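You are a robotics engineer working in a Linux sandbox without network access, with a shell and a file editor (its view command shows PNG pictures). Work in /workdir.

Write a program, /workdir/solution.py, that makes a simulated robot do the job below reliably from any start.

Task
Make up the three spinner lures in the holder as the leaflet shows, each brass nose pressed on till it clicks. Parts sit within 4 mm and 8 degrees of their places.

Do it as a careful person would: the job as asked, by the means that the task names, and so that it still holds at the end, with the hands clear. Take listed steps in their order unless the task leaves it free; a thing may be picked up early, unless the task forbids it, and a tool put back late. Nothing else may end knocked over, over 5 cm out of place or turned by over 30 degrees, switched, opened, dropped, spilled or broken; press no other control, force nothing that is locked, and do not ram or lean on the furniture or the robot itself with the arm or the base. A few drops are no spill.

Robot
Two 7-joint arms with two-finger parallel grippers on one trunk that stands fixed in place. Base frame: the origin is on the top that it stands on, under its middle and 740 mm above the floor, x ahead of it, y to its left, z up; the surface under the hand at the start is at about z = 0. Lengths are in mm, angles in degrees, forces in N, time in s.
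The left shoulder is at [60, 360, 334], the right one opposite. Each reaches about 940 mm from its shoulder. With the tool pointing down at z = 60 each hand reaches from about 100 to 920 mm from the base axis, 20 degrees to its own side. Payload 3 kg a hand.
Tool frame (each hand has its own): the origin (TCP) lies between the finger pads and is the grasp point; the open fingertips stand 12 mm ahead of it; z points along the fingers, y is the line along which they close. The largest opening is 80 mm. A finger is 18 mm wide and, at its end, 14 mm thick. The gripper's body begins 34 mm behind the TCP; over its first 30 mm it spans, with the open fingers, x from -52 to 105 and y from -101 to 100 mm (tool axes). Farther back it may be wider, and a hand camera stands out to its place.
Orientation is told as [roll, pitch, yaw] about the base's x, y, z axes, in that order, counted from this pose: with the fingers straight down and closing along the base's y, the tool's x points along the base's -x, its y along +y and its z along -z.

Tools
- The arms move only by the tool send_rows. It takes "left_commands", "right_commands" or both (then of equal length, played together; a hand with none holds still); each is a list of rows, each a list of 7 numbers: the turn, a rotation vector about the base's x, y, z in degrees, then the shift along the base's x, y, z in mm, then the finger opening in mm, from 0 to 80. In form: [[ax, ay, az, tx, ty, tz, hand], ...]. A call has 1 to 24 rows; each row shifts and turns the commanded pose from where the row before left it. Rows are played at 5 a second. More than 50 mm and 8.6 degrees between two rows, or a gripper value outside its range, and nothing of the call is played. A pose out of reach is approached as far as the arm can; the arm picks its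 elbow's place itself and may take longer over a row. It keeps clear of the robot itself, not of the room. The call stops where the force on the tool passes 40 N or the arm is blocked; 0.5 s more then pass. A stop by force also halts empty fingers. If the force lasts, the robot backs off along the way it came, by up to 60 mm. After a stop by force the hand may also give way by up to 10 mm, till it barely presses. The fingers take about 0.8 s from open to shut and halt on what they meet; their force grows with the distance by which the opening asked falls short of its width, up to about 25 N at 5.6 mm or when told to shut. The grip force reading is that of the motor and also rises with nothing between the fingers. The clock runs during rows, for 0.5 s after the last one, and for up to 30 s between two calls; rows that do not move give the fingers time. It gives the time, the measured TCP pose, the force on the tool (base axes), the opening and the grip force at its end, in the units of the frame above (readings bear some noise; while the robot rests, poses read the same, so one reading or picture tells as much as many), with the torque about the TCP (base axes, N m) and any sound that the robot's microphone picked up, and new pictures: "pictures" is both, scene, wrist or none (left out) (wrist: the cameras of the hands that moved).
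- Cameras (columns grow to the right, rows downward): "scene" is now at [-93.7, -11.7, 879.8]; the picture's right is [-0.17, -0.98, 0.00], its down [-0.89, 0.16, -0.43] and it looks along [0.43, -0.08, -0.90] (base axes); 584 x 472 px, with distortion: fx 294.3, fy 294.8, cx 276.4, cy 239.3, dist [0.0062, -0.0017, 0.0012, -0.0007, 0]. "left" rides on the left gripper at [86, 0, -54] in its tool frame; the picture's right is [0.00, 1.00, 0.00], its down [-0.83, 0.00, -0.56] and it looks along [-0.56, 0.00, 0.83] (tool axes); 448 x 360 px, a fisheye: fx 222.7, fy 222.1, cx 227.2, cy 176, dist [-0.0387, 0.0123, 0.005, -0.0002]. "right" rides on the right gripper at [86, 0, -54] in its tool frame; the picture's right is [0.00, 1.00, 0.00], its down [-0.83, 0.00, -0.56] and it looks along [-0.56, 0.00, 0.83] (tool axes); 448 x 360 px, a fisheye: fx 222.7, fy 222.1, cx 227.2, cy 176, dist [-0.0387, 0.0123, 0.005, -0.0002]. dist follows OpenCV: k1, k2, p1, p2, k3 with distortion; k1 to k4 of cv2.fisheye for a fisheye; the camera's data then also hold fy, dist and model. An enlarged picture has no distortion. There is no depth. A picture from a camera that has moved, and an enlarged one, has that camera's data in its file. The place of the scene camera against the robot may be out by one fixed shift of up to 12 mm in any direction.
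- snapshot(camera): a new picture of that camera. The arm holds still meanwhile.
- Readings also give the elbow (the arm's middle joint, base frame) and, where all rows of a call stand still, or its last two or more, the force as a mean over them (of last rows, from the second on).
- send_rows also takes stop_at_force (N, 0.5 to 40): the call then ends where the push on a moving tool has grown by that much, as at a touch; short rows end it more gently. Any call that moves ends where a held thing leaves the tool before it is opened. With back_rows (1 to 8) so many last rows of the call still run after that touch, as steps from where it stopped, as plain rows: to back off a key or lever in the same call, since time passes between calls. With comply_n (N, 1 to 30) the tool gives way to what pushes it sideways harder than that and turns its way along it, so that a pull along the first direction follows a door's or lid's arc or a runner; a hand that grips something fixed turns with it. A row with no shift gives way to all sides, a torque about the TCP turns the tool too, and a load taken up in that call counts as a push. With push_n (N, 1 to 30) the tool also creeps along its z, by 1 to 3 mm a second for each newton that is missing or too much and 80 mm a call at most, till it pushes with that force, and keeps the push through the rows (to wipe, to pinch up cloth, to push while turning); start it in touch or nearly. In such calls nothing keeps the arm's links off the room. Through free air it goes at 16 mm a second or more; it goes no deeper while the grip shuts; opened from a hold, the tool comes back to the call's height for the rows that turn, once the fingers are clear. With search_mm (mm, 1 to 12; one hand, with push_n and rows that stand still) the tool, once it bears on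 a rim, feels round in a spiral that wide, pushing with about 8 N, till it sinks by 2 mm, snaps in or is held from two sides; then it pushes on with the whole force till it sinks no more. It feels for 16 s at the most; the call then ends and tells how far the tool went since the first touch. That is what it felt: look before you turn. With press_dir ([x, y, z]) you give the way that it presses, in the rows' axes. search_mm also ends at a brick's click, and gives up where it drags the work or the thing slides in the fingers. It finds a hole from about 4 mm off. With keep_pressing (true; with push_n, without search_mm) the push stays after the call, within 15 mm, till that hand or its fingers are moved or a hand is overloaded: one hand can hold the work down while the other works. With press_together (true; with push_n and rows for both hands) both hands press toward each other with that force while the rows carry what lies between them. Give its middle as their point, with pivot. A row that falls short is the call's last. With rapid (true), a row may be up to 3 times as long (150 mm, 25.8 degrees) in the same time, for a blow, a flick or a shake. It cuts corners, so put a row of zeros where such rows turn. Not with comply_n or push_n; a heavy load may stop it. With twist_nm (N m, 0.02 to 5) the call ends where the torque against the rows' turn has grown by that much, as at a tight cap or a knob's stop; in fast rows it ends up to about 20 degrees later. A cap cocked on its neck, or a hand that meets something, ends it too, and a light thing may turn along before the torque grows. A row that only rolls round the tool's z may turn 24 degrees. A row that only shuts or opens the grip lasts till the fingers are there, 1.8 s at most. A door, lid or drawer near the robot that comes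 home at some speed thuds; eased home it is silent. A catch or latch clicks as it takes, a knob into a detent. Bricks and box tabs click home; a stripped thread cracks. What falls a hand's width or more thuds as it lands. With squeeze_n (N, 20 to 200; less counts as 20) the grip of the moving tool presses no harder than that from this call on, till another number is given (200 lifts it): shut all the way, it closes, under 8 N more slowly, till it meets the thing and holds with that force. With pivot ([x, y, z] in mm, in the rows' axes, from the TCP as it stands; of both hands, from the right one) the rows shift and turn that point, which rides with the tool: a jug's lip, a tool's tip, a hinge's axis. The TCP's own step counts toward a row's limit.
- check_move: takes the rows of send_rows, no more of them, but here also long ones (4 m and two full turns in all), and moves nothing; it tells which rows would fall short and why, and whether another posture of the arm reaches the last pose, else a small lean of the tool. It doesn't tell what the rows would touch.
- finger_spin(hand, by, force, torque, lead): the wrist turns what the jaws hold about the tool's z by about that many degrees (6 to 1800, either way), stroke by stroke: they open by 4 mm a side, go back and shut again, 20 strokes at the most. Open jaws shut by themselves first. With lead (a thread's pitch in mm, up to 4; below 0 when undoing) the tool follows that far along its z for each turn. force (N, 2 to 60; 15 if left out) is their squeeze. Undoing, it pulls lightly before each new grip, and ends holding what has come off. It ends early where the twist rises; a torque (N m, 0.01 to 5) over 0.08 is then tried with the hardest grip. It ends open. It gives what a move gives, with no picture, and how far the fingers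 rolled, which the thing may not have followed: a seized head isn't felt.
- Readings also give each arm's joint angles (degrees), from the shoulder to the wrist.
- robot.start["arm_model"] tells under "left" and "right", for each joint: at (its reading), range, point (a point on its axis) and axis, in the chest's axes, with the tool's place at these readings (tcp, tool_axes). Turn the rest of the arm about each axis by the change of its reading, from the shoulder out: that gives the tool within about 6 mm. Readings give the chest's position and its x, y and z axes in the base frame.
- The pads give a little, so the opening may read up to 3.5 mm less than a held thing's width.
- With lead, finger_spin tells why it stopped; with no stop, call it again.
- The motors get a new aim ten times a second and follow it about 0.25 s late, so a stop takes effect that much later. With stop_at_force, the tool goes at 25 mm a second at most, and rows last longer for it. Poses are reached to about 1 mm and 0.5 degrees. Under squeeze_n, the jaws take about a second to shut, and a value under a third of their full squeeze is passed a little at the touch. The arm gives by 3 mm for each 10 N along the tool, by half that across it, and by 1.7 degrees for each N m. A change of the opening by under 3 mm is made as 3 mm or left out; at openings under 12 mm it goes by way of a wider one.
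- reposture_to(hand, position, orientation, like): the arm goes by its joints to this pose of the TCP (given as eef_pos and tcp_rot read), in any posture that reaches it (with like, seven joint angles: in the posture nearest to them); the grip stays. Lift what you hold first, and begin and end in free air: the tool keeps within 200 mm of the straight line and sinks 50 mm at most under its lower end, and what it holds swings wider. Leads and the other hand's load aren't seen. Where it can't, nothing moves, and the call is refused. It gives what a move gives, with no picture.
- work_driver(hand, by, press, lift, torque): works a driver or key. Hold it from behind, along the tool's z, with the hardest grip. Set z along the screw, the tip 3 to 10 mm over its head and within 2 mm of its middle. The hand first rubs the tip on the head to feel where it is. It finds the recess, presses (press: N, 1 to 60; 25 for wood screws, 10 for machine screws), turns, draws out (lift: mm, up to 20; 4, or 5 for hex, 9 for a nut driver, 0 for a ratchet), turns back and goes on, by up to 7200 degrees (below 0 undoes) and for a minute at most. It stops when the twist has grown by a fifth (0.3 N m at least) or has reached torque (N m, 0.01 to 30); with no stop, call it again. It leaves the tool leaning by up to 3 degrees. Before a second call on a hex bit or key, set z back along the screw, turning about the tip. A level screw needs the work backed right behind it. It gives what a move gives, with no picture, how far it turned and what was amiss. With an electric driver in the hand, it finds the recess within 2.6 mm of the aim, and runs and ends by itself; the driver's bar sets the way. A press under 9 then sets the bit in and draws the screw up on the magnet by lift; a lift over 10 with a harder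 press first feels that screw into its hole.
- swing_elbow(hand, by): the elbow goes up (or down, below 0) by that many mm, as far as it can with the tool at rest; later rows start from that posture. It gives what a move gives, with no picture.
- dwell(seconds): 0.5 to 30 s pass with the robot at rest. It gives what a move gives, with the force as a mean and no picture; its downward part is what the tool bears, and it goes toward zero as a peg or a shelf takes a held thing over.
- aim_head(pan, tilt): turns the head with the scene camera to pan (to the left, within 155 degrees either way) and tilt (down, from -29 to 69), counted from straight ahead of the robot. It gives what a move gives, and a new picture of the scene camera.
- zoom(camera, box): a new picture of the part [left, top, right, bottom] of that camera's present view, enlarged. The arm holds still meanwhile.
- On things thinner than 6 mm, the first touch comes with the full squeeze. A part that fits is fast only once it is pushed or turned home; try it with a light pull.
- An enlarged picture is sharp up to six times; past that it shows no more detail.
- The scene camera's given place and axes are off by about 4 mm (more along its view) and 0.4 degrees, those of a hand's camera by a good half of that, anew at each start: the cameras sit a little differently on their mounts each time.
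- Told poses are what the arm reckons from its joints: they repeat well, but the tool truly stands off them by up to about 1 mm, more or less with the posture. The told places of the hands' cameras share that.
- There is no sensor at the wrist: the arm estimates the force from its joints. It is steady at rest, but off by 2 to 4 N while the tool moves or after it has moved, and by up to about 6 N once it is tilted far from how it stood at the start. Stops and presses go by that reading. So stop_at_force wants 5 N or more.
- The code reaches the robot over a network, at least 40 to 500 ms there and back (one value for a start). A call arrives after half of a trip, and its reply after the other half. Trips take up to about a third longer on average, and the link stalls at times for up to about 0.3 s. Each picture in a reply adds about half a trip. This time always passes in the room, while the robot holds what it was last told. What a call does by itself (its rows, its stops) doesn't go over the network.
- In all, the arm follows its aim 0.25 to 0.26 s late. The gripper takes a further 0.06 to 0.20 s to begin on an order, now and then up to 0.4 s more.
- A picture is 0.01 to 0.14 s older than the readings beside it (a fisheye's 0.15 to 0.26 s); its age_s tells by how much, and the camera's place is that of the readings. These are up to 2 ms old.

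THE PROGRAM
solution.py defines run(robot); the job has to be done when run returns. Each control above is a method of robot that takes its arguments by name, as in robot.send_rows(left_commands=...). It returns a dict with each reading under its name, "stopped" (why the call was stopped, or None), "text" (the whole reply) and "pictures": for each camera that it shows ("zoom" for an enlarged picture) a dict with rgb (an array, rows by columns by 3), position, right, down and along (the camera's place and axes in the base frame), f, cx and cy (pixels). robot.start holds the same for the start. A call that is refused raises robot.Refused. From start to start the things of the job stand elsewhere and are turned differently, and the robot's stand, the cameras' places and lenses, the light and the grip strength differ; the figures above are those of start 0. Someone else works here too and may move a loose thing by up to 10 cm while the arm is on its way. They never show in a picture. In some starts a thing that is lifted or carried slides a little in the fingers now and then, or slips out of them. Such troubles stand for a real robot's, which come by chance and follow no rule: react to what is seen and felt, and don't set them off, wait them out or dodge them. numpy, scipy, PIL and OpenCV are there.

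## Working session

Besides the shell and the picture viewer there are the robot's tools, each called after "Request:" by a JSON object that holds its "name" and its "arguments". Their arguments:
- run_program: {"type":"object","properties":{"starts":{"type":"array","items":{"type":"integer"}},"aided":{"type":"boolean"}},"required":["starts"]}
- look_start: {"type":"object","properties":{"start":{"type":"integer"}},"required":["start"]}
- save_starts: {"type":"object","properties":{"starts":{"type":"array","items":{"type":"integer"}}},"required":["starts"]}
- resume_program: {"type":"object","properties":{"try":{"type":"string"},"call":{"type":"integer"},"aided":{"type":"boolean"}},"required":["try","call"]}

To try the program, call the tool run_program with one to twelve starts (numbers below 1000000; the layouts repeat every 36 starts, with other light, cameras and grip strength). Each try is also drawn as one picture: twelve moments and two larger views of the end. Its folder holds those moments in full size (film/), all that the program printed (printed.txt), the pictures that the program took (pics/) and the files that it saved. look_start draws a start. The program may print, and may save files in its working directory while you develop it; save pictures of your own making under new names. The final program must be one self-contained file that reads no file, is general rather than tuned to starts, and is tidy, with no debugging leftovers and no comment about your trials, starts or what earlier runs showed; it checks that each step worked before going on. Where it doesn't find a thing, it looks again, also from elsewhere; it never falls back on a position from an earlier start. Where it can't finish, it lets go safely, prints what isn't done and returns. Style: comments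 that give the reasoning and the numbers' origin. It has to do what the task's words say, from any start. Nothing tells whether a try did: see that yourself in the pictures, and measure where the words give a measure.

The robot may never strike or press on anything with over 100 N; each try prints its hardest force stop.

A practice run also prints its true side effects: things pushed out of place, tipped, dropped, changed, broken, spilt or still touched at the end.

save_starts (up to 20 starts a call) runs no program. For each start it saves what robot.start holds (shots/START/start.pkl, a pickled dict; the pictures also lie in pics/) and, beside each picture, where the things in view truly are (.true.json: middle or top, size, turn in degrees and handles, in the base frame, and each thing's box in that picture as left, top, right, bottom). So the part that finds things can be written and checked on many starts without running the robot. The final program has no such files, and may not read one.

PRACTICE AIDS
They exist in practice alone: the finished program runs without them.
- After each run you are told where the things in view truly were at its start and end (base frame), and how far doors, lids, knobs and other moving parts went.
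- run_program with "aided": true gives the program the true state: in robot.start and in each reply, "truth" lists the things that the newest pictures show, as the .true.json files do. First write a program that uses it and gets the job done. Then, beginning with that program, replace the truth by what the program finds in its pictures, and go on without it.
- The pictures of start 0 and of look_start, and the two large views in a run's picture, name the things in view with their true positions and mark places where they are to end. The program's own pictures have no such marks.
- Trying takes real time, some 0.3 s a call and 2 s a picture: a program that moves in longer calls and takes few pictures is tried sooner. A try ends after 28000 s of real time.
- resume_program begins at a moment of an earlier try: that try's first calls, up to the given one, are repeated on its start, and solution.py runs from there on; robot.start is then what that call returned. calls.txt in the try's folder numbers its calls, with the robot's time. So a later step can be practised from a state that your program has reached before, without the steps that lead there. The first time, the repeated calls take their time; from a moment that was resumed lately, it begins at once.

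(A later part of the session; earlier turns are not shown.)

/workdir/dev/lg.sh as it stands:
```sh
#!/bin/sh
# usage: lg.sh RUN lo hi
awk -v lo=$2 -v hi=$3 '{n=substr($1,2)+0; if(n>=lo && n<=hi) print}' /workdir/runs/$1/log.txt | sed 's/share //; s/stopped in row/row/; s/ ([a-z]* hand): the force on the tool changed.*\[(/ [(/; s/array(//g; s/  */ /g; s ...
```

Request:
{"name": "run_program", "arguments": {"starts": [271,219,223,230,224,217], "aided": true}}

```text
start 271: the program ran to its end; ended at 1619 s after 856 calls; force stops 0; side effects: none; picture: runs/026_start271/film.png
truly, at the start (base frame, mm): yellow lure body middle [504.0, -189.0, 49.0], turned -46.0 degrees; big red bead middle [270.0, -259.0, 7.0], turned 171.0 degrees; gold propeller middle [369.0, -76.0, 5.0], turned 78.0 degrees; small black bead middle [431.0, -32.0, 6.0], turned -44.0 degrees; green lure body middle [432.0, -113.0, 49.0], turned -46.0 degrees; big orange bead middle [223.0, -194.0, 7.0], turned 20.0 degrees; silver propeller middle [622.0, -284.0, 5.0], turned -11.0 degrees; small white bead middle [466.0, -402.0, 18.0], turned -176.0 degrees; blue lure body middle [468.0, -151.0, 49.0], turned -46.0 degrees; big pink bead middle [576.0, -474.0, 7.0], turned -121.0 degrees; gold propeller middle [295.0, 134.0, 5.0], turned 72.0 degrees; brass nose middle [584.0, -172.0, 7.0], turned -81.0 degrees; brass nose middle [321.0, -256.0, 7.0], turned 88.0 degrees; brass nose middle [453.0, -231.0, 7.0], turned -154.0 degrees; leaflet middle [655.0, -28.0, 133.0], turned -49.0 degrees; lure body rack middle [468.0, -151.0, 9.0], turned -46.0 degrees
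truly, at the end (base frame, mm): yellow lure body middle [304.0, -177.0, 51.0], turned 59.0 degrees; big red bead middle [304.0, -176.0, 53.0], turned 155.0 degrees; gold propeller middle [304.0, -177.0, 65.0], turned -45.0 degrees; small black bead middle [304.0, -177.0, 76.0], turned -180.0 degrees; green lure body middle [346.0, -218.0, 51.0], turned 177.0 degrees; big orange bead middle [346.0, -219.0, 53.0], turned 160.0 degrees; silver propeller middle [346.0, -219.0, 65.0], turned -44.0 degrees; small white bead middle [346.0, -219.0, 76.0], turned -41.0 degrees; blue lure body middle [389.0, -262.0, 51.0], turned -135.0 degrees; big pink bead middle [388.0, -262.0, 53.0], turned -90.0 degrees; gold propeller middle [389.0, -262.0, 65.0], turned -45.0 degrees; brass nose middle [346.0, -218.0, 96.0], turned 143.0 degrees; brass nose middle [304.0, -177.0, 96.0], turned 140.0 degrees; brass nose middle [453.0, -231.0, 7.0], turned -154.0 degrees
sweeping the yellow small bead out into the open
the small bead is no longer where it was
sweeping the yellow small bead out into the open
the small bead is no longer where it was
the yellow small bead is out of the hands' reach
no room to take the yellow small bead
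no room to take the yellow small bead
The yellow lure is done.
The green lure is done.
The blue lure is not done: no room to take the yellow small bead.

start 219: the program crashed; ended at 521 s after 274 calls; force stops 0; side effects: none; picture: runs/026_start219/film.png
truly, at the start (base frame, mm): yellow lure body middle [477.0, -181.0, 49.0], turned -46.0 degrees; big red bead middle [557.0, -218.0, 7.0], turned 47.0 degrees; gold propeller middle [211.0, 140.0, 5.0], turned -19.0 degrees; green lure body middle [405.0, -106.0, 49.0], turned -46.0 degrees; big orange bead middle [326.0, 22.0, 7.0], turned -94.0 degrees; silver propeller middle [454.0, -467.0, 17.0], turned 178.0 degrees; small white bead middle [596.0, -249.0, 6.0], turned 115.0 degrees; blue lure body middle [441.0, -144.0, 49.0], turned -46.0 degrees; big pink bead middle [687.0, -339.0, 7.0], turned 70.0 degrees; gold propeller middle [492.0, -116.0, 5.0], turned 122.0 degrees; small yellow bead middle [252.0, -229.0, 6.0], turned 18.0 degrees; brass nose middle [493.0, -524.0, 19.0], turned 62.0 degrees; brass nose middle [371.0, -186.0, 6.0], turned -51.0 degrees; brass nose middle [330.0, -283.0, 7.0], turned 106.0 degrees; leaflet middle [645.0, -57.0, 133.0], turned -49.0 degrees; bead board middle [484.0, -440.0, 9.0], turned -79.0 degrees
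truly, at the end (base frame, mm): yellow lure body middle [323.0, -190.0, 31.0], turned 44.0 degrees; big red bead middle [557.0, -218.0, 7.0], turned 47.0 degrees; gold propeller middle [211.0, 140.0, 5.0], turned -19.0 degrees; green lure body middle [391.0, -111.0, 49.0], turned -68.0 degrees; big orange bead middle [326.0, 22.0, 7.0], turned -94.0 degrees; silver propeller middle [454.0, -467.0, 17.0], turned 178.0 degrees; small white bead middle [596.0, -249.0, 6.0], turned 115.0 degrees; blue lure body middle [411.0, -159.0, 49.0], turned -67.0 degrees; big pink bead middle [687.0, -339.0, 7.0], turned 70.0 degrees; gold propeller middle [492.0, -116.0, 5.0], turned 122.0 degrees; brass nose middle [493.0, -524.0, 19.0], turned 62.0 degrees; brass nose middle [246.0, -33.0, 18.0], turned -120.0 degrees; brass nose middle [140.0, -140.0, 6.0], turned 45.0 degrees; lure body rack middle [410.0, -159.0, 9.0], turned -68.0 degrees; leaflet middle [645.0, -57.0, 133.0], turned -49.0 degrees; bead board middle [216.0, -18.0, 9.0], turned -45.0 degrees
the body is not to be seen on the yellow lure
the body is not to be seen on the yellow lure
the yellow body is nowhere to be seen
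Traceback (most recent call last):
  File "solution.py", line 2273, in run
    try: _run(Spy(robot))
         ~~~~^^^^^^^^^^^^
  File "solution.py", line 2197, in run
    job.do()
    ~~~~~~^^
  File "solution.py", line 2182, in do
    setbacks += filter(None, [self.attempt(self.advance, shape, lure, attempt)])
                              ~~~~~~~~~~~~^^^^^^^^^^^^^^^^^^^^^^^^^^^^^^^^^^^^
  File "solution.py", line 2156, in attempt
    action(*arguments)
    ~~~~~~^^^^^^^^^^^^
  File "solution.py", line 2137, in advance
    part, reluctance = scout.find(shape, lure), 70 + 25 * attempt
                       ~~~~~~~~~~^^^^^^^^^^^^^
  File "solution.py", line 1442, in find
    self.remeasure(part)  # its colour may have been misread
    ~~~~~~~~~~~~~~^^^^^^
  File "solution.py", line 1337, in remeasure
    self.unsure += [post(part.place, 30, WIRE_TIP)] * standing
                   ~~~~~~~~~~~~~~~~~~~~~~~~~~~~~~~~~^~~~~~~~~~
TypeError: can't multiply sequence by non-int of type 'numpy.bool'

start 223: the program ran to its end; ended at 1508 s after 895 calls; force stops 0; side effects: none; picture: runs/026_start223/film.png
truly, at the start (base frame, mm): yellow lure body middle [512.0, -190.0, 49.0], turned -35.0 degrees; big red bead middle [397.0, -339.0, 7.0], turned -145.0 degrees; gold propeller middle [403.0, 71.0, 5.0], turned 151.0 degrees; green lure body middle [427.0, -130.0, 49.0], turned -35.0 degrees; big orange bead middle [315.0, -238.0, 7.0], turned -150.0 degrees; silver propeller middle [533.0, -448.0, 17.0], turned 79.0 degrees; small white bead middle [490.0, -318.0, 6.0], turned -127.0 degrees; blue lure body middle [470.0, -160.0, 49.0], turned -35.0 degrees; big pink bead middle [607.0, -480.0, 7.0], turned -129.0 degrees; gold propeller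 middle [204.0, -246.0, 5.0], turned -73.0 degrees; brass nose middle [417.0, -478.0, 18.0], turned 42.0 degrees; brass nose middle [149.0, 119.0, 7.0], turned 57.0 degrees; brass nose middle [441.0, -508.0, 18.0], turned 123.0 degrees; leaflet middle [652.0, -100.0, 133.0], turned -44.0 degrees; bead board middle [488.0, -473.0, 9.0], turned -38.0 degrees; lure body rack middle [470.0, -160.0, 9.0], turned -35.0 degrees
truly, at the end (base frame, mm): yellow lure body middle [304.0, -176.0, 51.0], turned 66.0 degrees; big red bead middle [305.0, -176.0, 53.0], turned -41.0 degrees; gold propeller middle [389.0, -261.0, 65.0], turned -45.0 degrees; green lure body middle [346.0, -219.0, 51.0], turned 86.0 degrees; big orange bead middle [345.0, -219.0, 53.0], turned 8.0 degrees; silver propeller middle [345.0, -219.0, 65.0], turned 135.0 degrees; small white bead middle [345.0, -219.0, 76.0], turned -81.0 degrees; blue lure body middle [389.0, -262.0, 51.0], turned -172.0 degrees; big pink bead middle [389.0, -262.0, 53.0], turned -125.0 degrees; small yellow bead middle [388.0, -262.0, 76.0], turned 130.0 degrees; brass nose middle [346.0, -219.0, 96.0], turned 131.0 degrees; brass nose middle [389.0, -262.0, 96.0], turned 137.0 degrees; brass nose middle [304.0, -176.0, 96.0], turned -48.0 degrees
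The yellow lure is done.
The green lure is done.
The blue lure is done.

start 230: the program ran to its end; ended at 2052 s after 1059 calls; force stops 0; side effects: none; picture: runs/026_start230/film.png
truly, at the start (base frame, mm): yellow lure body middle [472.0, -171.0, 49.0], turned -47.0 degrees; big red bead middle [380.0, -371.0, 7.0], turned 51.0 degrees; gold propeller middle [129.0, 93.0, 5.0], turned 13.0 degrees; small black bead middle [386.0, -329.0, 6.0], turned -64.0 degrees; green lure body middle [401.0, -94.0, 49.0], turned -47.0 degrees; big orange bead middle [223.0, -157.0, 7.0], turned 177.0 degrees; silver propeller middle [570.0, -521.0, 5.0], turned -113.0 degrees; small white bead middle [450.0, -272.0, 6.0], turned 129.0 degrees; blue lure body middle [436.0, -132.0, 49.0], turned -47.0 degrees; big pink bead middle [431.0, -52.0, 7.0], turned 173.0 degrees; gold propeller middle [127.0, -198.0, 5.0], turned 7.0 degrees; small yellow bead middle [328.0, -248.0, 6.0], turned -101.0 degrees; brass nose middle [420.0, -224.0, 7.0], turned 58.0 degrees; brass nose middle [214.0, 108.0, 7.0], turned -138.0 degrees; brass nose middle [466.0, -437.0, 7.0], turned -81.0 degrees; leaflet middle [544.0, 41.0, 133.0], turned -44.0 degrees
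truly, at the end (base frame, mm): yellow lure body middle [304.0, -177.0, 51.0], turned -62.0 degrees; big red bead middle [304.0, -177.0, 53.0], turned -131.0 degrees; gold propeller middle [129.0, 93.0, 5.0], turned 13.0 degrees; small black bead middle [386.0, -329.0, 6.0], turned -64.0 degrees; green lure body middle [117.0, -138.0, 45.0], turned 15.0 degrees; silver propeller middle [570.0, -521.0, 5.0], turned -113.0 degrees; small white bead middle [450.0, -272.0, 6.0], turned 129.0 degrees; blue lure body middle [389.0, -262.0, 51.0], turned -61.0 degrees; big pink bead middle [388.0, -263.0, 53.0], turned -83.0 degrees; gold propeller middle [127.0, -198.0, 5.0], turned 7.0 degrees; small yellow bead middle [212.0, -42.0, 18.0], turned -76.0 degrees; brass nose middle [420.0, -224.0, 7.0], turned 58.0 degrees; brass nose middle [214.0, 108.0, 7.0], turned -138.0 degrees; brass nose middle [426.0, -391.0, 6.0], turned 172.0 degrees
the green body is nowhere to be seen
the green body is nowhere to be seen
The yellow lure is not done: its propeller could not be fitted.
The green lure is not done: the green body is nowhere to be seen.
The blue lure is not done: its propeller could not be fitted.

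start 224: the program ran to its end; ended at 1340 s after 754 calls; force stops 0; side effects: none; picture: runs/026_start224/film.png
truly, at the start (base frame, mm): yellow lure body middle [392.0, 93.0, 49.0], turned -137.0 degrees; big red bead middle [431.0, 240.0, 7.0], turned 60.0 degrees; gold propeller middle [639.0, 316.0, 5.0], turned 118.0 degrees; small black bead middle [475.0, 101.0, 6.0], turned -118.0 degrees; green lure body middle [468.0, 165.0, 49.0], turned -137.0 degrees; big orange bead middle [506.0, 80.0, 7.0], turned -17.0 degrees; silver propeller middle [271.0, 274.0, 5.0], turned 15.0 degrees; blue lure body middle [430.0, 129.0, 49.0], turned -137.0 degrees; big pink bead middle [314.0, -48.0, 7.0], turned -64.0 degrees; gold propeller middle [361.0, 368.0, 5.0], turned -3.0 degrees; small yellow bead middle [546.0, 282.0, 18.0], turned -56.0 degrees; brass nose middle [371.0, 188.0, 7.0], turned -169.0 degrees; brass nose middle [503.0, 132.0, 7.0], turned 64.0 degrees; brass nose middle [233.0, 124.0, 7.0], turned -91.0 degrees; leaflet middle [632.0, 0.0, 133.0], turned -139.0 degrees; bead board middle [550.0, 365.0, 9.0], turned -129.0 degrees
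truly, at the end (base frame, mm): yellow lure body middle [389.0, 261.0, 51.0], turned 120.0 degrees; big red bead middle [389.0, 262.0, 53.0], turned 74.0 degrees; gold propeller middle [304.0, 177.0, 65.0], turned 45.0 degrees; small black bead middle [389.0, 262.0, 76.0], turned 34.0 degrees; green lure body middle [346.0, 220.0, 51.0], turned -121.0 degrees; big orange bead middle [347.0, 220.0, 53.0], turned -114.0 degrees; silver propeller middle [346.0, 219.0, 65.0], turned 46.0 degrees; blue lure body middle [304.0, 177.0, 51.0], turned 103.0 degrees; big pink bead middle [305.0, 177.0, 53.0], turned 88.0 degrees; gold propeller middle [389.0, 261.0, 65.0], turned 45.0 degrees; small yellow bead middle [305.0, 177.0, 76.0], turned -40.0 degrees; brass nose middle [369.0, 195.0, 6.0], turned 120.0 degrees; brass nose middle [389.0, 261.0, 96.0], turned -133.0 degrees; brass nose middle [233.0, 124.0, 7.0], turned -91.0 degrees
the fingers missed the nose
the fingers missed the nose
no room to take the brass nose
no room to take the brass nose
no room to take the brass nose
no room to take the brass nose
The yellow lure is done.
The green lure is not done: no room to take the brass nose.
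The blue lure is not done: no room to take the brass nose.

start 217: the program ran to its end; ended at 1423 s after 880 calls; force stops 0; side effects: none; picture: runs/026_start217/film.png
truly, at the start (base frame, mm): yellow lure body middle [494.0, -199.0, 49.0], turned -45.0 degrees; big red bead middle [455.0, -351.0, 19.0], turned -17.0 degrees; gold propeller middle [105.0, -2.0, 5.0], turned 46.0 degrees; green lure body middle [420.0, -126.0, 49.0], turned -45.0 degrees; silver propeller middle [444.0, -41.0, 5.0], turned -109.0 degrees; small white bead middle [653.0, -256.0, 6.0], turned 120.0 degrees; blue lure body middle [457.0, -163.0, 49.0], turned -45.0 degrees; big pink bead middle [486.0, -424.0, 19.0], turned -138.0 degrees; gold propeller middle [369.0, 1.0, 5.0], turned -176.0 degrees; brass nose middle [601.0, -193.0, 7.0], turned 84.0 degrees; brass nose middle [237.0, 32.0, 6.0], turned 65.0 degrees; brass nose middle [566.0, -208.0, 7.0], turned 24.0 degrees; leaflet middle [668.0, -30.0, 133.0], turned -47.0 degrees; bead board middle [466.0, -393.0, 9.0], turned -77.0 degrees; lure body rack middle [457.0, -163.0, 9.0], turned -45.0 degrees
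truly, at the end (base frame, mm): yellow lure body middle [303.0, -177.0, 51.0], turned -60.0 degrees; green lure body middle [346.0, -219.0, 51.0], turned -60.0 degrees; big orange bead middle [346.0, -219.0, 53.0], turned 100.0 degrees; silver propeller middle [346.0, -219.0, 65.0], turned -45.0 degrees; small white bead middle [347.0, -219.0, 76.0], turned -116.0 degrees; blue lure body middle [388.0, -262.0, 51.0], turned -164.0 degrees; big pink bead middle [389.0, -262.0, 53.0], turned -133.0 degrees; gold propeller middle [389.0, -262.0, 65.0], turned -44.0 degrees; small yellow bead middle [388.0, -262.0, 76.0], turned 65.0 degrees; brass nose middle [304.0, -177.0, 96.0], turned -44.0 degrees; brass nose middle [388.0, -262.0, 96.0], turned 136.0 degrees; brass nose middle [346.0, -219.0, 96.0], turned 139.0 degrees
the big bead is no longer where it was
The yellow lure is done.
The green lure is done.
The blue lure is done.
```

```bash
cd /workdir; dev/lg.sh 026_start219 95 275 230 | grep -v 'up 0' | cut -c1-230 | tail -62
```

```text
[101 179s] inspect left nw [264 433.] gold propeller 0.86 at [492.07 -115.64 0 ] tilt 0 yaw 121 | ('gold propeller', [0.07, 0.36, 0 ]), 0) 6s
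[107 192s] inspect left nw [32 436.] brass nose 0.83 at [334.58 -294.76 6.34] tilt 90 yaw -164 | ('brass nose', [0.9 , 1.15, -0.66]), 90) 6s
[113 204s] inspect left nw [239 546.] red big bead 0.87 at [557.95 -217 0 ] tilt 0 yaw -1 | ('big red bead', [0.95, 1 , 0 ]), 0) 5s
[122 224s] inspect right nw [245 599.] white small bead 0.98 at [595.33 -249.22 0 ] tilt 0 yaw 0 | ('small white bead', [-0.67, -0.22, -0.5 ]), 0) 5s
[127 236s] inspect right nw [-6 659.] silver propeller 0.82 at [453.55 -466.45 12 ] tilt 0 yaw -3 | ('silver propeller', [-0.45, 0.55, 0 ]), 0) 6s
[132 248s] inspect right nw [245 724.] pink big bead 0.97 at [685.69 -338.4 0 ] tilt 0 yaw -1 | ('big pink bead', [-1.31, 0.6 , 0 ]), 0) 4s
[137 258s] inspect right nw [-25 726.] brass nose 0.74 at [485.53 -535.32 18.35] tilt 90 yaw 149 | ('brass nose', [-0.52, 0.17, -0.65]), 90) 5s
[146 276s] inspect left nw [-39 138.] black small bead 0.80 at [70.06 -127.74 0 ] tilt 0 yaw 1 | ('small black bead', [0.06, 0.26, -0.5 ]), 0) 5s
[146 276s] head [-3.74 1.96 -1.63 -0.13 -0.11 -0.34] 13 rack [439.83 -142.77 -0 ] boards [[214.77, -17.05, -0 ]), [484.01, -440.19, -0 ])]
[146 276s] shift? small bead [251.98 -228.62 5.5 ] later 24 Grip 3s
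[146 276s] shift? nose [368.33 -186.84 6.34] later inf NoneType 2s
[146 276s] shift? nose [368.33 -186.84 6.34] 168 Grip 2s
[146 276s] PRINT moving the brass nose to where there is more room
[151 298s] inspect left nw [128 393.] brass nose 0.71 at [360.28 -192.81 6.34] tilt 90 yaw 128 | ('brass nose', [-0.08, 1.38, 0.34]), 90) 3s
[151 298s] shift? nose [368.52 -186.47 6.34] 168 Grip 1s
[151 298s] pick nose 16.7 left cost 68 room 6.9 yaw 38 tilt 0 at [372.16 -183.66 19.8 ] q [60 37 -0 109 0 34 98.]
[159 317s] gap 11.7 held [15.75 0.02 13.1 ]
[163 328s] let go at [248.6 -34.5 32.2] F [0 -0.2 0.4] gap 11.7 tilt -0 part [235.02 -26.62 19.04] tilt 90
[170 337s] inspect left nw [150 195.] brass nose 0.75 at [234.32 -25.76 18.34] tilt 90 yaw 60 | ('brass nose', [-0.06, 0.52, 0.34]), 90) 2s
[170 337s] shift? nose [331.73 -284.76 6.34] later 201 Grip 4s
[170 337s] shift? nose [331.73 -284.76 6.34] 151 Grip 4s
[170 337s] PRINT moving the brass nose to where there is more room
[178 362s] inspect left nw [33 436.] brass nose 0.79 at [334.33 -294.88 6.35] tilt 90 yaw 15 | ('brass nose', [0.77, 1.07, -0.65]), 90) 3s
[178 362s] shift? nose [331.57 -284.85 6.35] 153 Grip 2s
[178 362s] pick nose 16.7 left cost 53 room 4.1 yaw -255 tilt -0 at [332.21 -287.17 17.3 ] q [67 48 0 89 -0 44 -187.]
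[185 379s] gap 11.9 held [7.79 0.02 11.83]
[190 393s] let go at [136.4 -136.4 18.5] F [0.8 -0.5 0.9] gap 11.9 tilt -0 part [130.91 -130.9 6.66] tilt 90
[197 404s] inspect left nw [0 196.] brass nose 0.83 at [131.04 -130.08 6.34] tilt 90 yaw -136 | ('brass nose', [0.4 , 0.3 , 0.34]), 90) 2s
[197 404s] choose True (14.1, 'left cost 7 room 15 yaw -210 tilt 0 at [477.64 -180.67 72 ] q [52 39 -0 95 0 46 -158.]') 1s
[203 416s] inspect left nw [210 465.] yellow body 0.85 at [476.77 -179.98 4 ] tilt 0 yaw -0 | ('yellow lure body', [-0.23, 1.02, 0 ]), 0) 2s
[203 416s] choose True (14.1, 'left cost 7 room 15 yaw -210 tilt 0 at [476.77 -179.98 72 ] q [52 39 -0 96 0 46 -158.]') 1s
[203 416s] pick body 14.1 left cost 7 room 15 yaw -210 tilt 0 at [476.77 -179.98 72 ] q [52 39 -0 96 0 46 -158.]
[211 433s] gap 1.1 held [0.61 -0 68.5 ]
[216 438s] entry [-0.2 0.09 0 ] left [67 27 1 117 -0 35 -157.] tilt -0
[218 441s] in hand yellow body 0.85 at [304.18 -176.52 35.7 ] tilt 0.2 yaw -15 | ('yellow lure body', [-17.65, 18.54, 19.7 ]), 39) moved [0 0 0.] gap 1.1 NOFIT
[223 451s] stopped: row 4 [('left', [302.0, -175.4, 85.3], [0.4, 2.2, -0.2])]
[223 451s] let go at [302 -175.4 85.3] F [0.4 2.2 -0.2] gap 1.1 tilt -0 part [302.18 -175.92 16.8 ] tilt 0
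[229 458s] upright None
[234 465s] upright None
[234 465s] PRINT the body is not to be seen on the yellow lure
[239 471s] upright None
[244 477s] upright None
[244 477s] PRINT the body is not to be seen on the yellow lure
[244 477s] SWEEP 0
[244 477s] SURVEY
[263 503s] inspect left nw [198 354.] green body 0.81 at [391.51 -110.71 4 ] tilt 0 yaw 0 | ('green lure body', [0.51, 0.29, 0 ]), 0) 1s
[263 503s] HIDING []
[263 503s] SWEEP 6
[263 503s] SWEEP 15
[263 503s] PRINT the yellow body is nowhere to be seen
[269 513s] inspect left nw [212 361.] green body 0.68 at [391.31 -109.38 4 ] tilt 0 yaw 1 | ('green lure body', [0.31, 1.62, 0 ]), 0) 1s
[274 520s] up None
[274 520s] inspect left nw [211 413.] None 2s
[274 520s] Traceback (most recent call last):
[274 520s] cpu 130 MB 299
```

View /workdir/runs/026_start219/film.png

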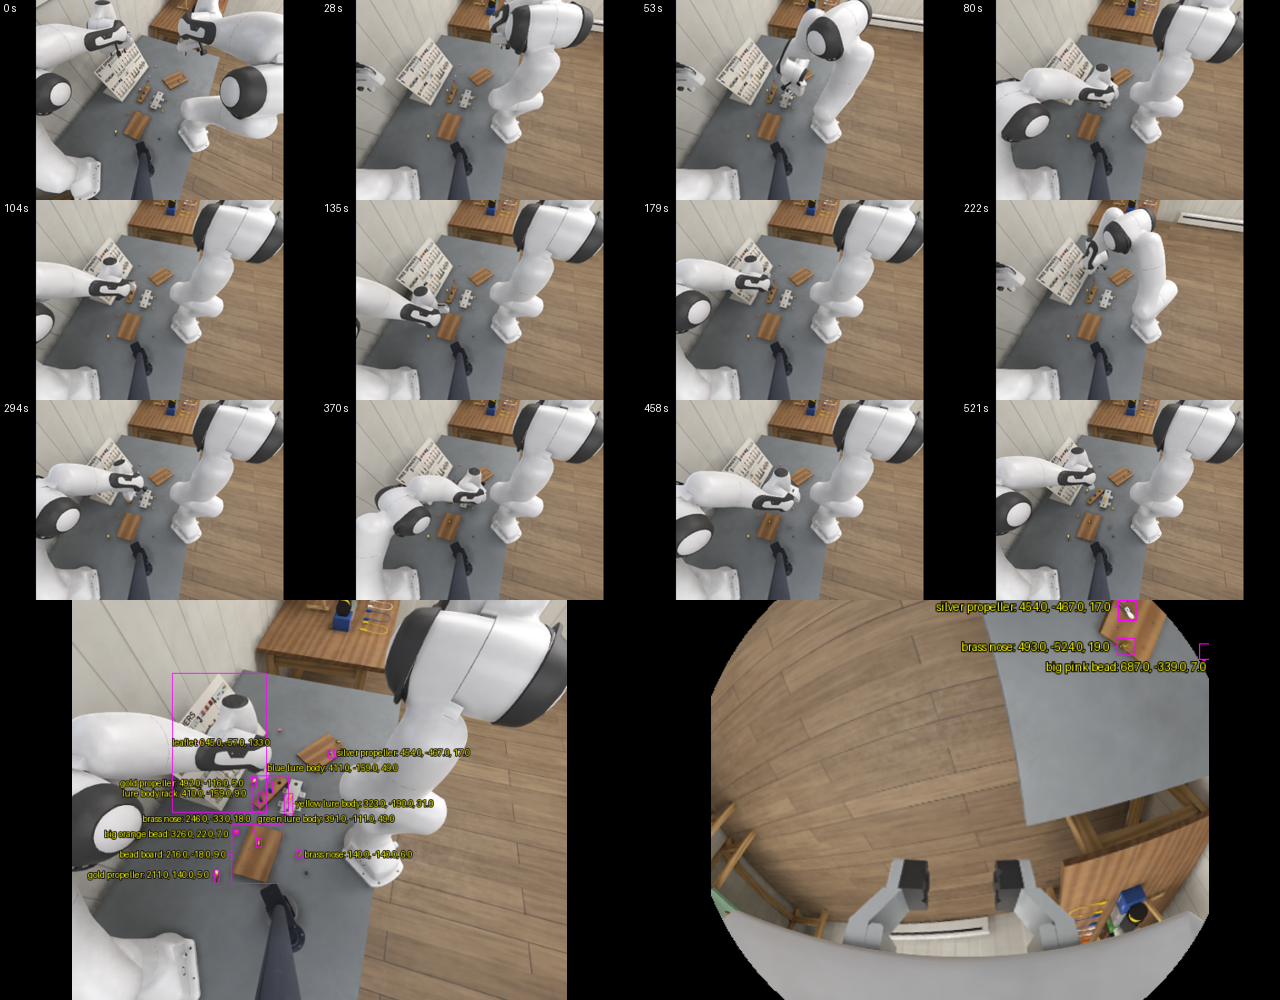

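```bash
cd /workdir; wc -l src/*.py; ls runs | tail -12; cat mk.sh; cat dev/hook.py
```

```text
    35 src/a_head.py
    93 src/b_geom.py
   111 src/c_room.py
   287 src/d_arm.py
   231 src/e_fit.py
    63 src/f_things.py
   195 src/g_bench.py
   131 src/h_know.py
   302 src/i_scout.py
   277 src/j_plan.py
   477 src/k_job.py
  2202 total
023_start199
024_start55
025_start216
025_start233
025_start234
025_start235
026_start217
026_start219
026_start223
026_start224
026_start230
026_start271
#!/bin/sh
cd /workdir; cat src/*.py "$@" > solution.py; python -m pyflakes solution.py 2>/dev/null; python -c "import ast;ast.parse(open('/workdir/solution.py').read())"


# ======================= development hooks (not part of the final program) =======================
import pickle, time, builtins, traceback
np.set_printoptions(precision=2, suppress=True, linewidth=200)
CAP = 1500; LOG = open('log.txt', 'w'); STATE = dict(n=0, t=0, truth={}, img=0); SAVE = []
def log(*a): LOG.write('[%d %.0fs] ' % (STATE['n'], STATE['t']) + ' '.join(map(str, a)) + '\n'); LOG.flush()
def print(*a):
    log('PRINT', *a)
    if 'in place' not in str(a[0]) and 'moving the' not in str(a[0]): builtins.print(*a)
def enc(p): return dict(png=cv2.imencode('.png', p.rgb)[1], eye=p.eye, axes=p.axes, focal=p.focal, centre=p.centre)
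class Spy:
    def __init__(s, robot): s.r = robot; s.start = robot.start; s.Refused = robot.Refused
    def __getattr__(s, k):
        def f(**kw):
            if STATE['n'] > CAP: raise SystemExit('call cap')
            r = getattr(s.r, k)(**kw); STATE['n'] += 1; STATE['t'] = r.get('t', STATE['t'])
            if r.get('truth') is not None and r.get('pictures'): STATE['truth'] = r['truth']
            if r.get('stopped'): log('   stopped:', r['stopped'][:90], [(sd, r[sd + '_eef_pos'], r[sd + '_contact_force']) for sd in ('left', 'right') if sd + '_commands' in kw or kw.get('hand') == sd])
            if r.get('heard'): log('   heard:', r['heard'])
            return r
        return f
def near_truth(fit):
    T = [t for t in STATE['truth'] or [] if fit.shape.name.split()[-1] in t['name'] and 'board' not in t['name']]
    c = fit.place + fit.axes[:, 2] * fit.shape.points[:, 2].max() / 2
    if not T: return None
    t = min(T, key=lambda t: np.linalg.norm(t['centre'] - c)); return t['name'], c - t['centre'], t['tilt']
def desc(fit):
    if fit is None: return 'None'
    return '%s %s share %.2f at %s tilt %.1f yaw %.0f | %s' % (fit.colour if fit.mismatch else '', fit.shape.name, fit.share, fit.place, fit.tilt, yaw_of(fit.axes[:, 0]), near_truth(fit))
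def pdesc(p): return '%s cost %.0f room %.1f yaw %.0f tilt %.0f at %s q %s' % (p.arm.side, p.cost, p.room, yaw_of(p.axes[:, 1]) - 90, np.degrees(np.arctan2(p.axes[2, 0], -p.axes[2, 2])), p.place, np.round(p.posture))
import collections; RECENT = collections.deque(maxlen=2)
def keep(kind, fit, count, **more):
    SAVE.append(dict(kind=kind, n=STATE['n'], pics=[enc(p) for p in list(RECENT)[-count:]], truth=STATE['truth'],
                     fit=fit and (fit.shape.name, fit.place, fit.axes, fit.share), **more))
def wrap(owner, name, before=None, after=None):
    old = getattr(owner, name) if owner else globals()[name]
    def f(*a, **k):
        t = time.process_time()
        if before: before(*a, **k)
        r = old(*a, **k)
        if after: after(r, time.process_time() - t, *a, **k)
        return r
    setattr(owner, name, f) if owner else globals().__setitem__(name, f)
wrap(Arm, 'look', after=lambda r, t, *a, **k: RECENT.append(r))
wrap(Scout, 'calibrate', after=lambda r, t, s, arm: log('calibrated', arm.side, len(r), arm.camera_error, s.bench.holder.place, '%.0fs' % t))
wrap(Scout, 'correct_head', after=lambda r, t, s: log('head', s.bench.camera_error, len(s.sightings), 'rack', s.bench.rack.place, 'boards', [b.place for b in s.bench.boards]))
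wrap(Scout, 'read_marks', after=lambda r, t, s, p: log('lures', [(l.mark, l.hole) for l in s.lures]))
wrap(Scout, 'search_hiding_places', before=lambda s: log('HIDING', [x.name for x in s.missing()])); wrap(Scout, 'survey', before=lambda s: log('SURVEY')); wrap(Scout, 'sweep', before=lambda s, p: log('SWEEP', len(p)))
wrap(Scout, 'inspect', after=lambda r, t, s, place, *a, **k: (log(' inspect', s.active.side, 'nw', np.round([place @ s.bench.inward, place @ s.bench.along]), desc(r), '%.0fs' % t), keep('inspect', r, 2, place=place)))
wrap(Job, 'choose', after=lambda r, t, *a: log(' choose', r[1], r[0] and (getattr(r[0], 'opening', 'SHOVE'), pdesc(r[0].pose)), '%.0fs' % t))
wrap(Job, 'pick', before=lambda s, part, g: log(' pick', part.shape.name, g.opening, pdesc(g.pose)), after=lambda r, t, s, *a: log('  gap', s.arm.gap, 'held', s.grip.held.place))
_held = {}
wrap(Job, 'look_in_hand', before=lambda s: _held.update(h=s.grip.held),
     after=lambda r, t, s: (log('  in hand', desc(r), 'moved', s.grip.held.middle - _held['h'].middle, 'gap', s.arm.gap, 'fitted' if s.grip.held is not _held['h'] else 'NOFIT'),
                            keep('hand', r, 1, held=(_held['h'].place, _held['h'].axes), tool=(s.arm.place, s.arm.axes), gap=s.arm.gap)))
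wrap(Job, 'find_entry', after=lambda r, t, s, lure: (log('  entry', None if r is None else r - lure.hole, s.arm.side, np.round(s.arm.posture), 'tilt %.0f' % np.degrees(np.arctan2(s.arm.axes[2, 0], -s.arm.axes[2, 2]))), keep('entry', None, 2, entry=r, hole=lure.hole, stack=len(lure.parts))))
wrap(None, 'find_standing', after=lambda r, t, g, *a, **k: (log('   upright', desc(r)), keep('upright', r, 2, guess=(g[0].shape.name, g[0].place, g[0].axes))) if len(a) > 3 else log('   up share', r and round(r.share, 2)))
wrap(Job, 'let_go', before=lambda s, z: log('  let go at', s.arm.place, 'F', s.arm.force, 'gap', s.arm.gap, 'tilt %.0f' % np.degrees(np.arctan2(s.arm.axes[2, 0], -s.arm.axes[2, 2])), 'part', s.grip.held.carried(s.arm.place, s.arm.axes).place, 'tilt %.0f' % s.grip.held.carried(s.arm.place, s.arm.axes).tilt))
wrap(Job, 'press', after=lambda r, t, s, lure: log('  pressed', lure.clicked, s.arm.place))
wrap(Job, 'shove', before=lambda s, part, d: log(' shove', desc(part), 'by', d.shift, 'stroke', d.stroke, 'paddle' if s.grip else '', pdesc(d.pose)), after=lambda r, t, s, *a: log('  shoved to', s.scout.parts[-1].middle))
wrap(Job, 'way_to_shift', after=lambda r, t, s, part, arms, later=False: log(' shift?', part.shape.name, part.middle, 'later' * later, '%.0f' % r[0], type(r[1]).__name__, '%.0fs' % t))
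_move = Arm.move
def _m(s, place, axes=None, step=30.0, touch=None, loaded=False):
    r = _move(s, place, axes, step, touch, loaded)
    if loaded: log('    loaded aim', s.aim, 'at', s.place, 'F', s.force, 'gap', s.gap)
    return r
Arm.move = _m
_run = run
def run(robot):
    try: _run(Spy(robot))
    except SystemExit: log('CAP'); builtins.print('CAP')
    except Exception: log(traceback.format_exc()); raise
    finally: pickle.dump(SAVE, open('save.pkl', 'wb')); log('cpu %.0f' % time.process_time(), 'MB', __import__('resource').getrusage(0).ru_maxrss // 1000)

_travel = Arm.travel
def _t(s, obstacles, goal, load=()):
    try: _travel(s, obstacles, goal, load)
    except Setback as e: log('   travel:', e, np.round(s.posture), np.round(goal)); raise
Arm.travel = _t
```

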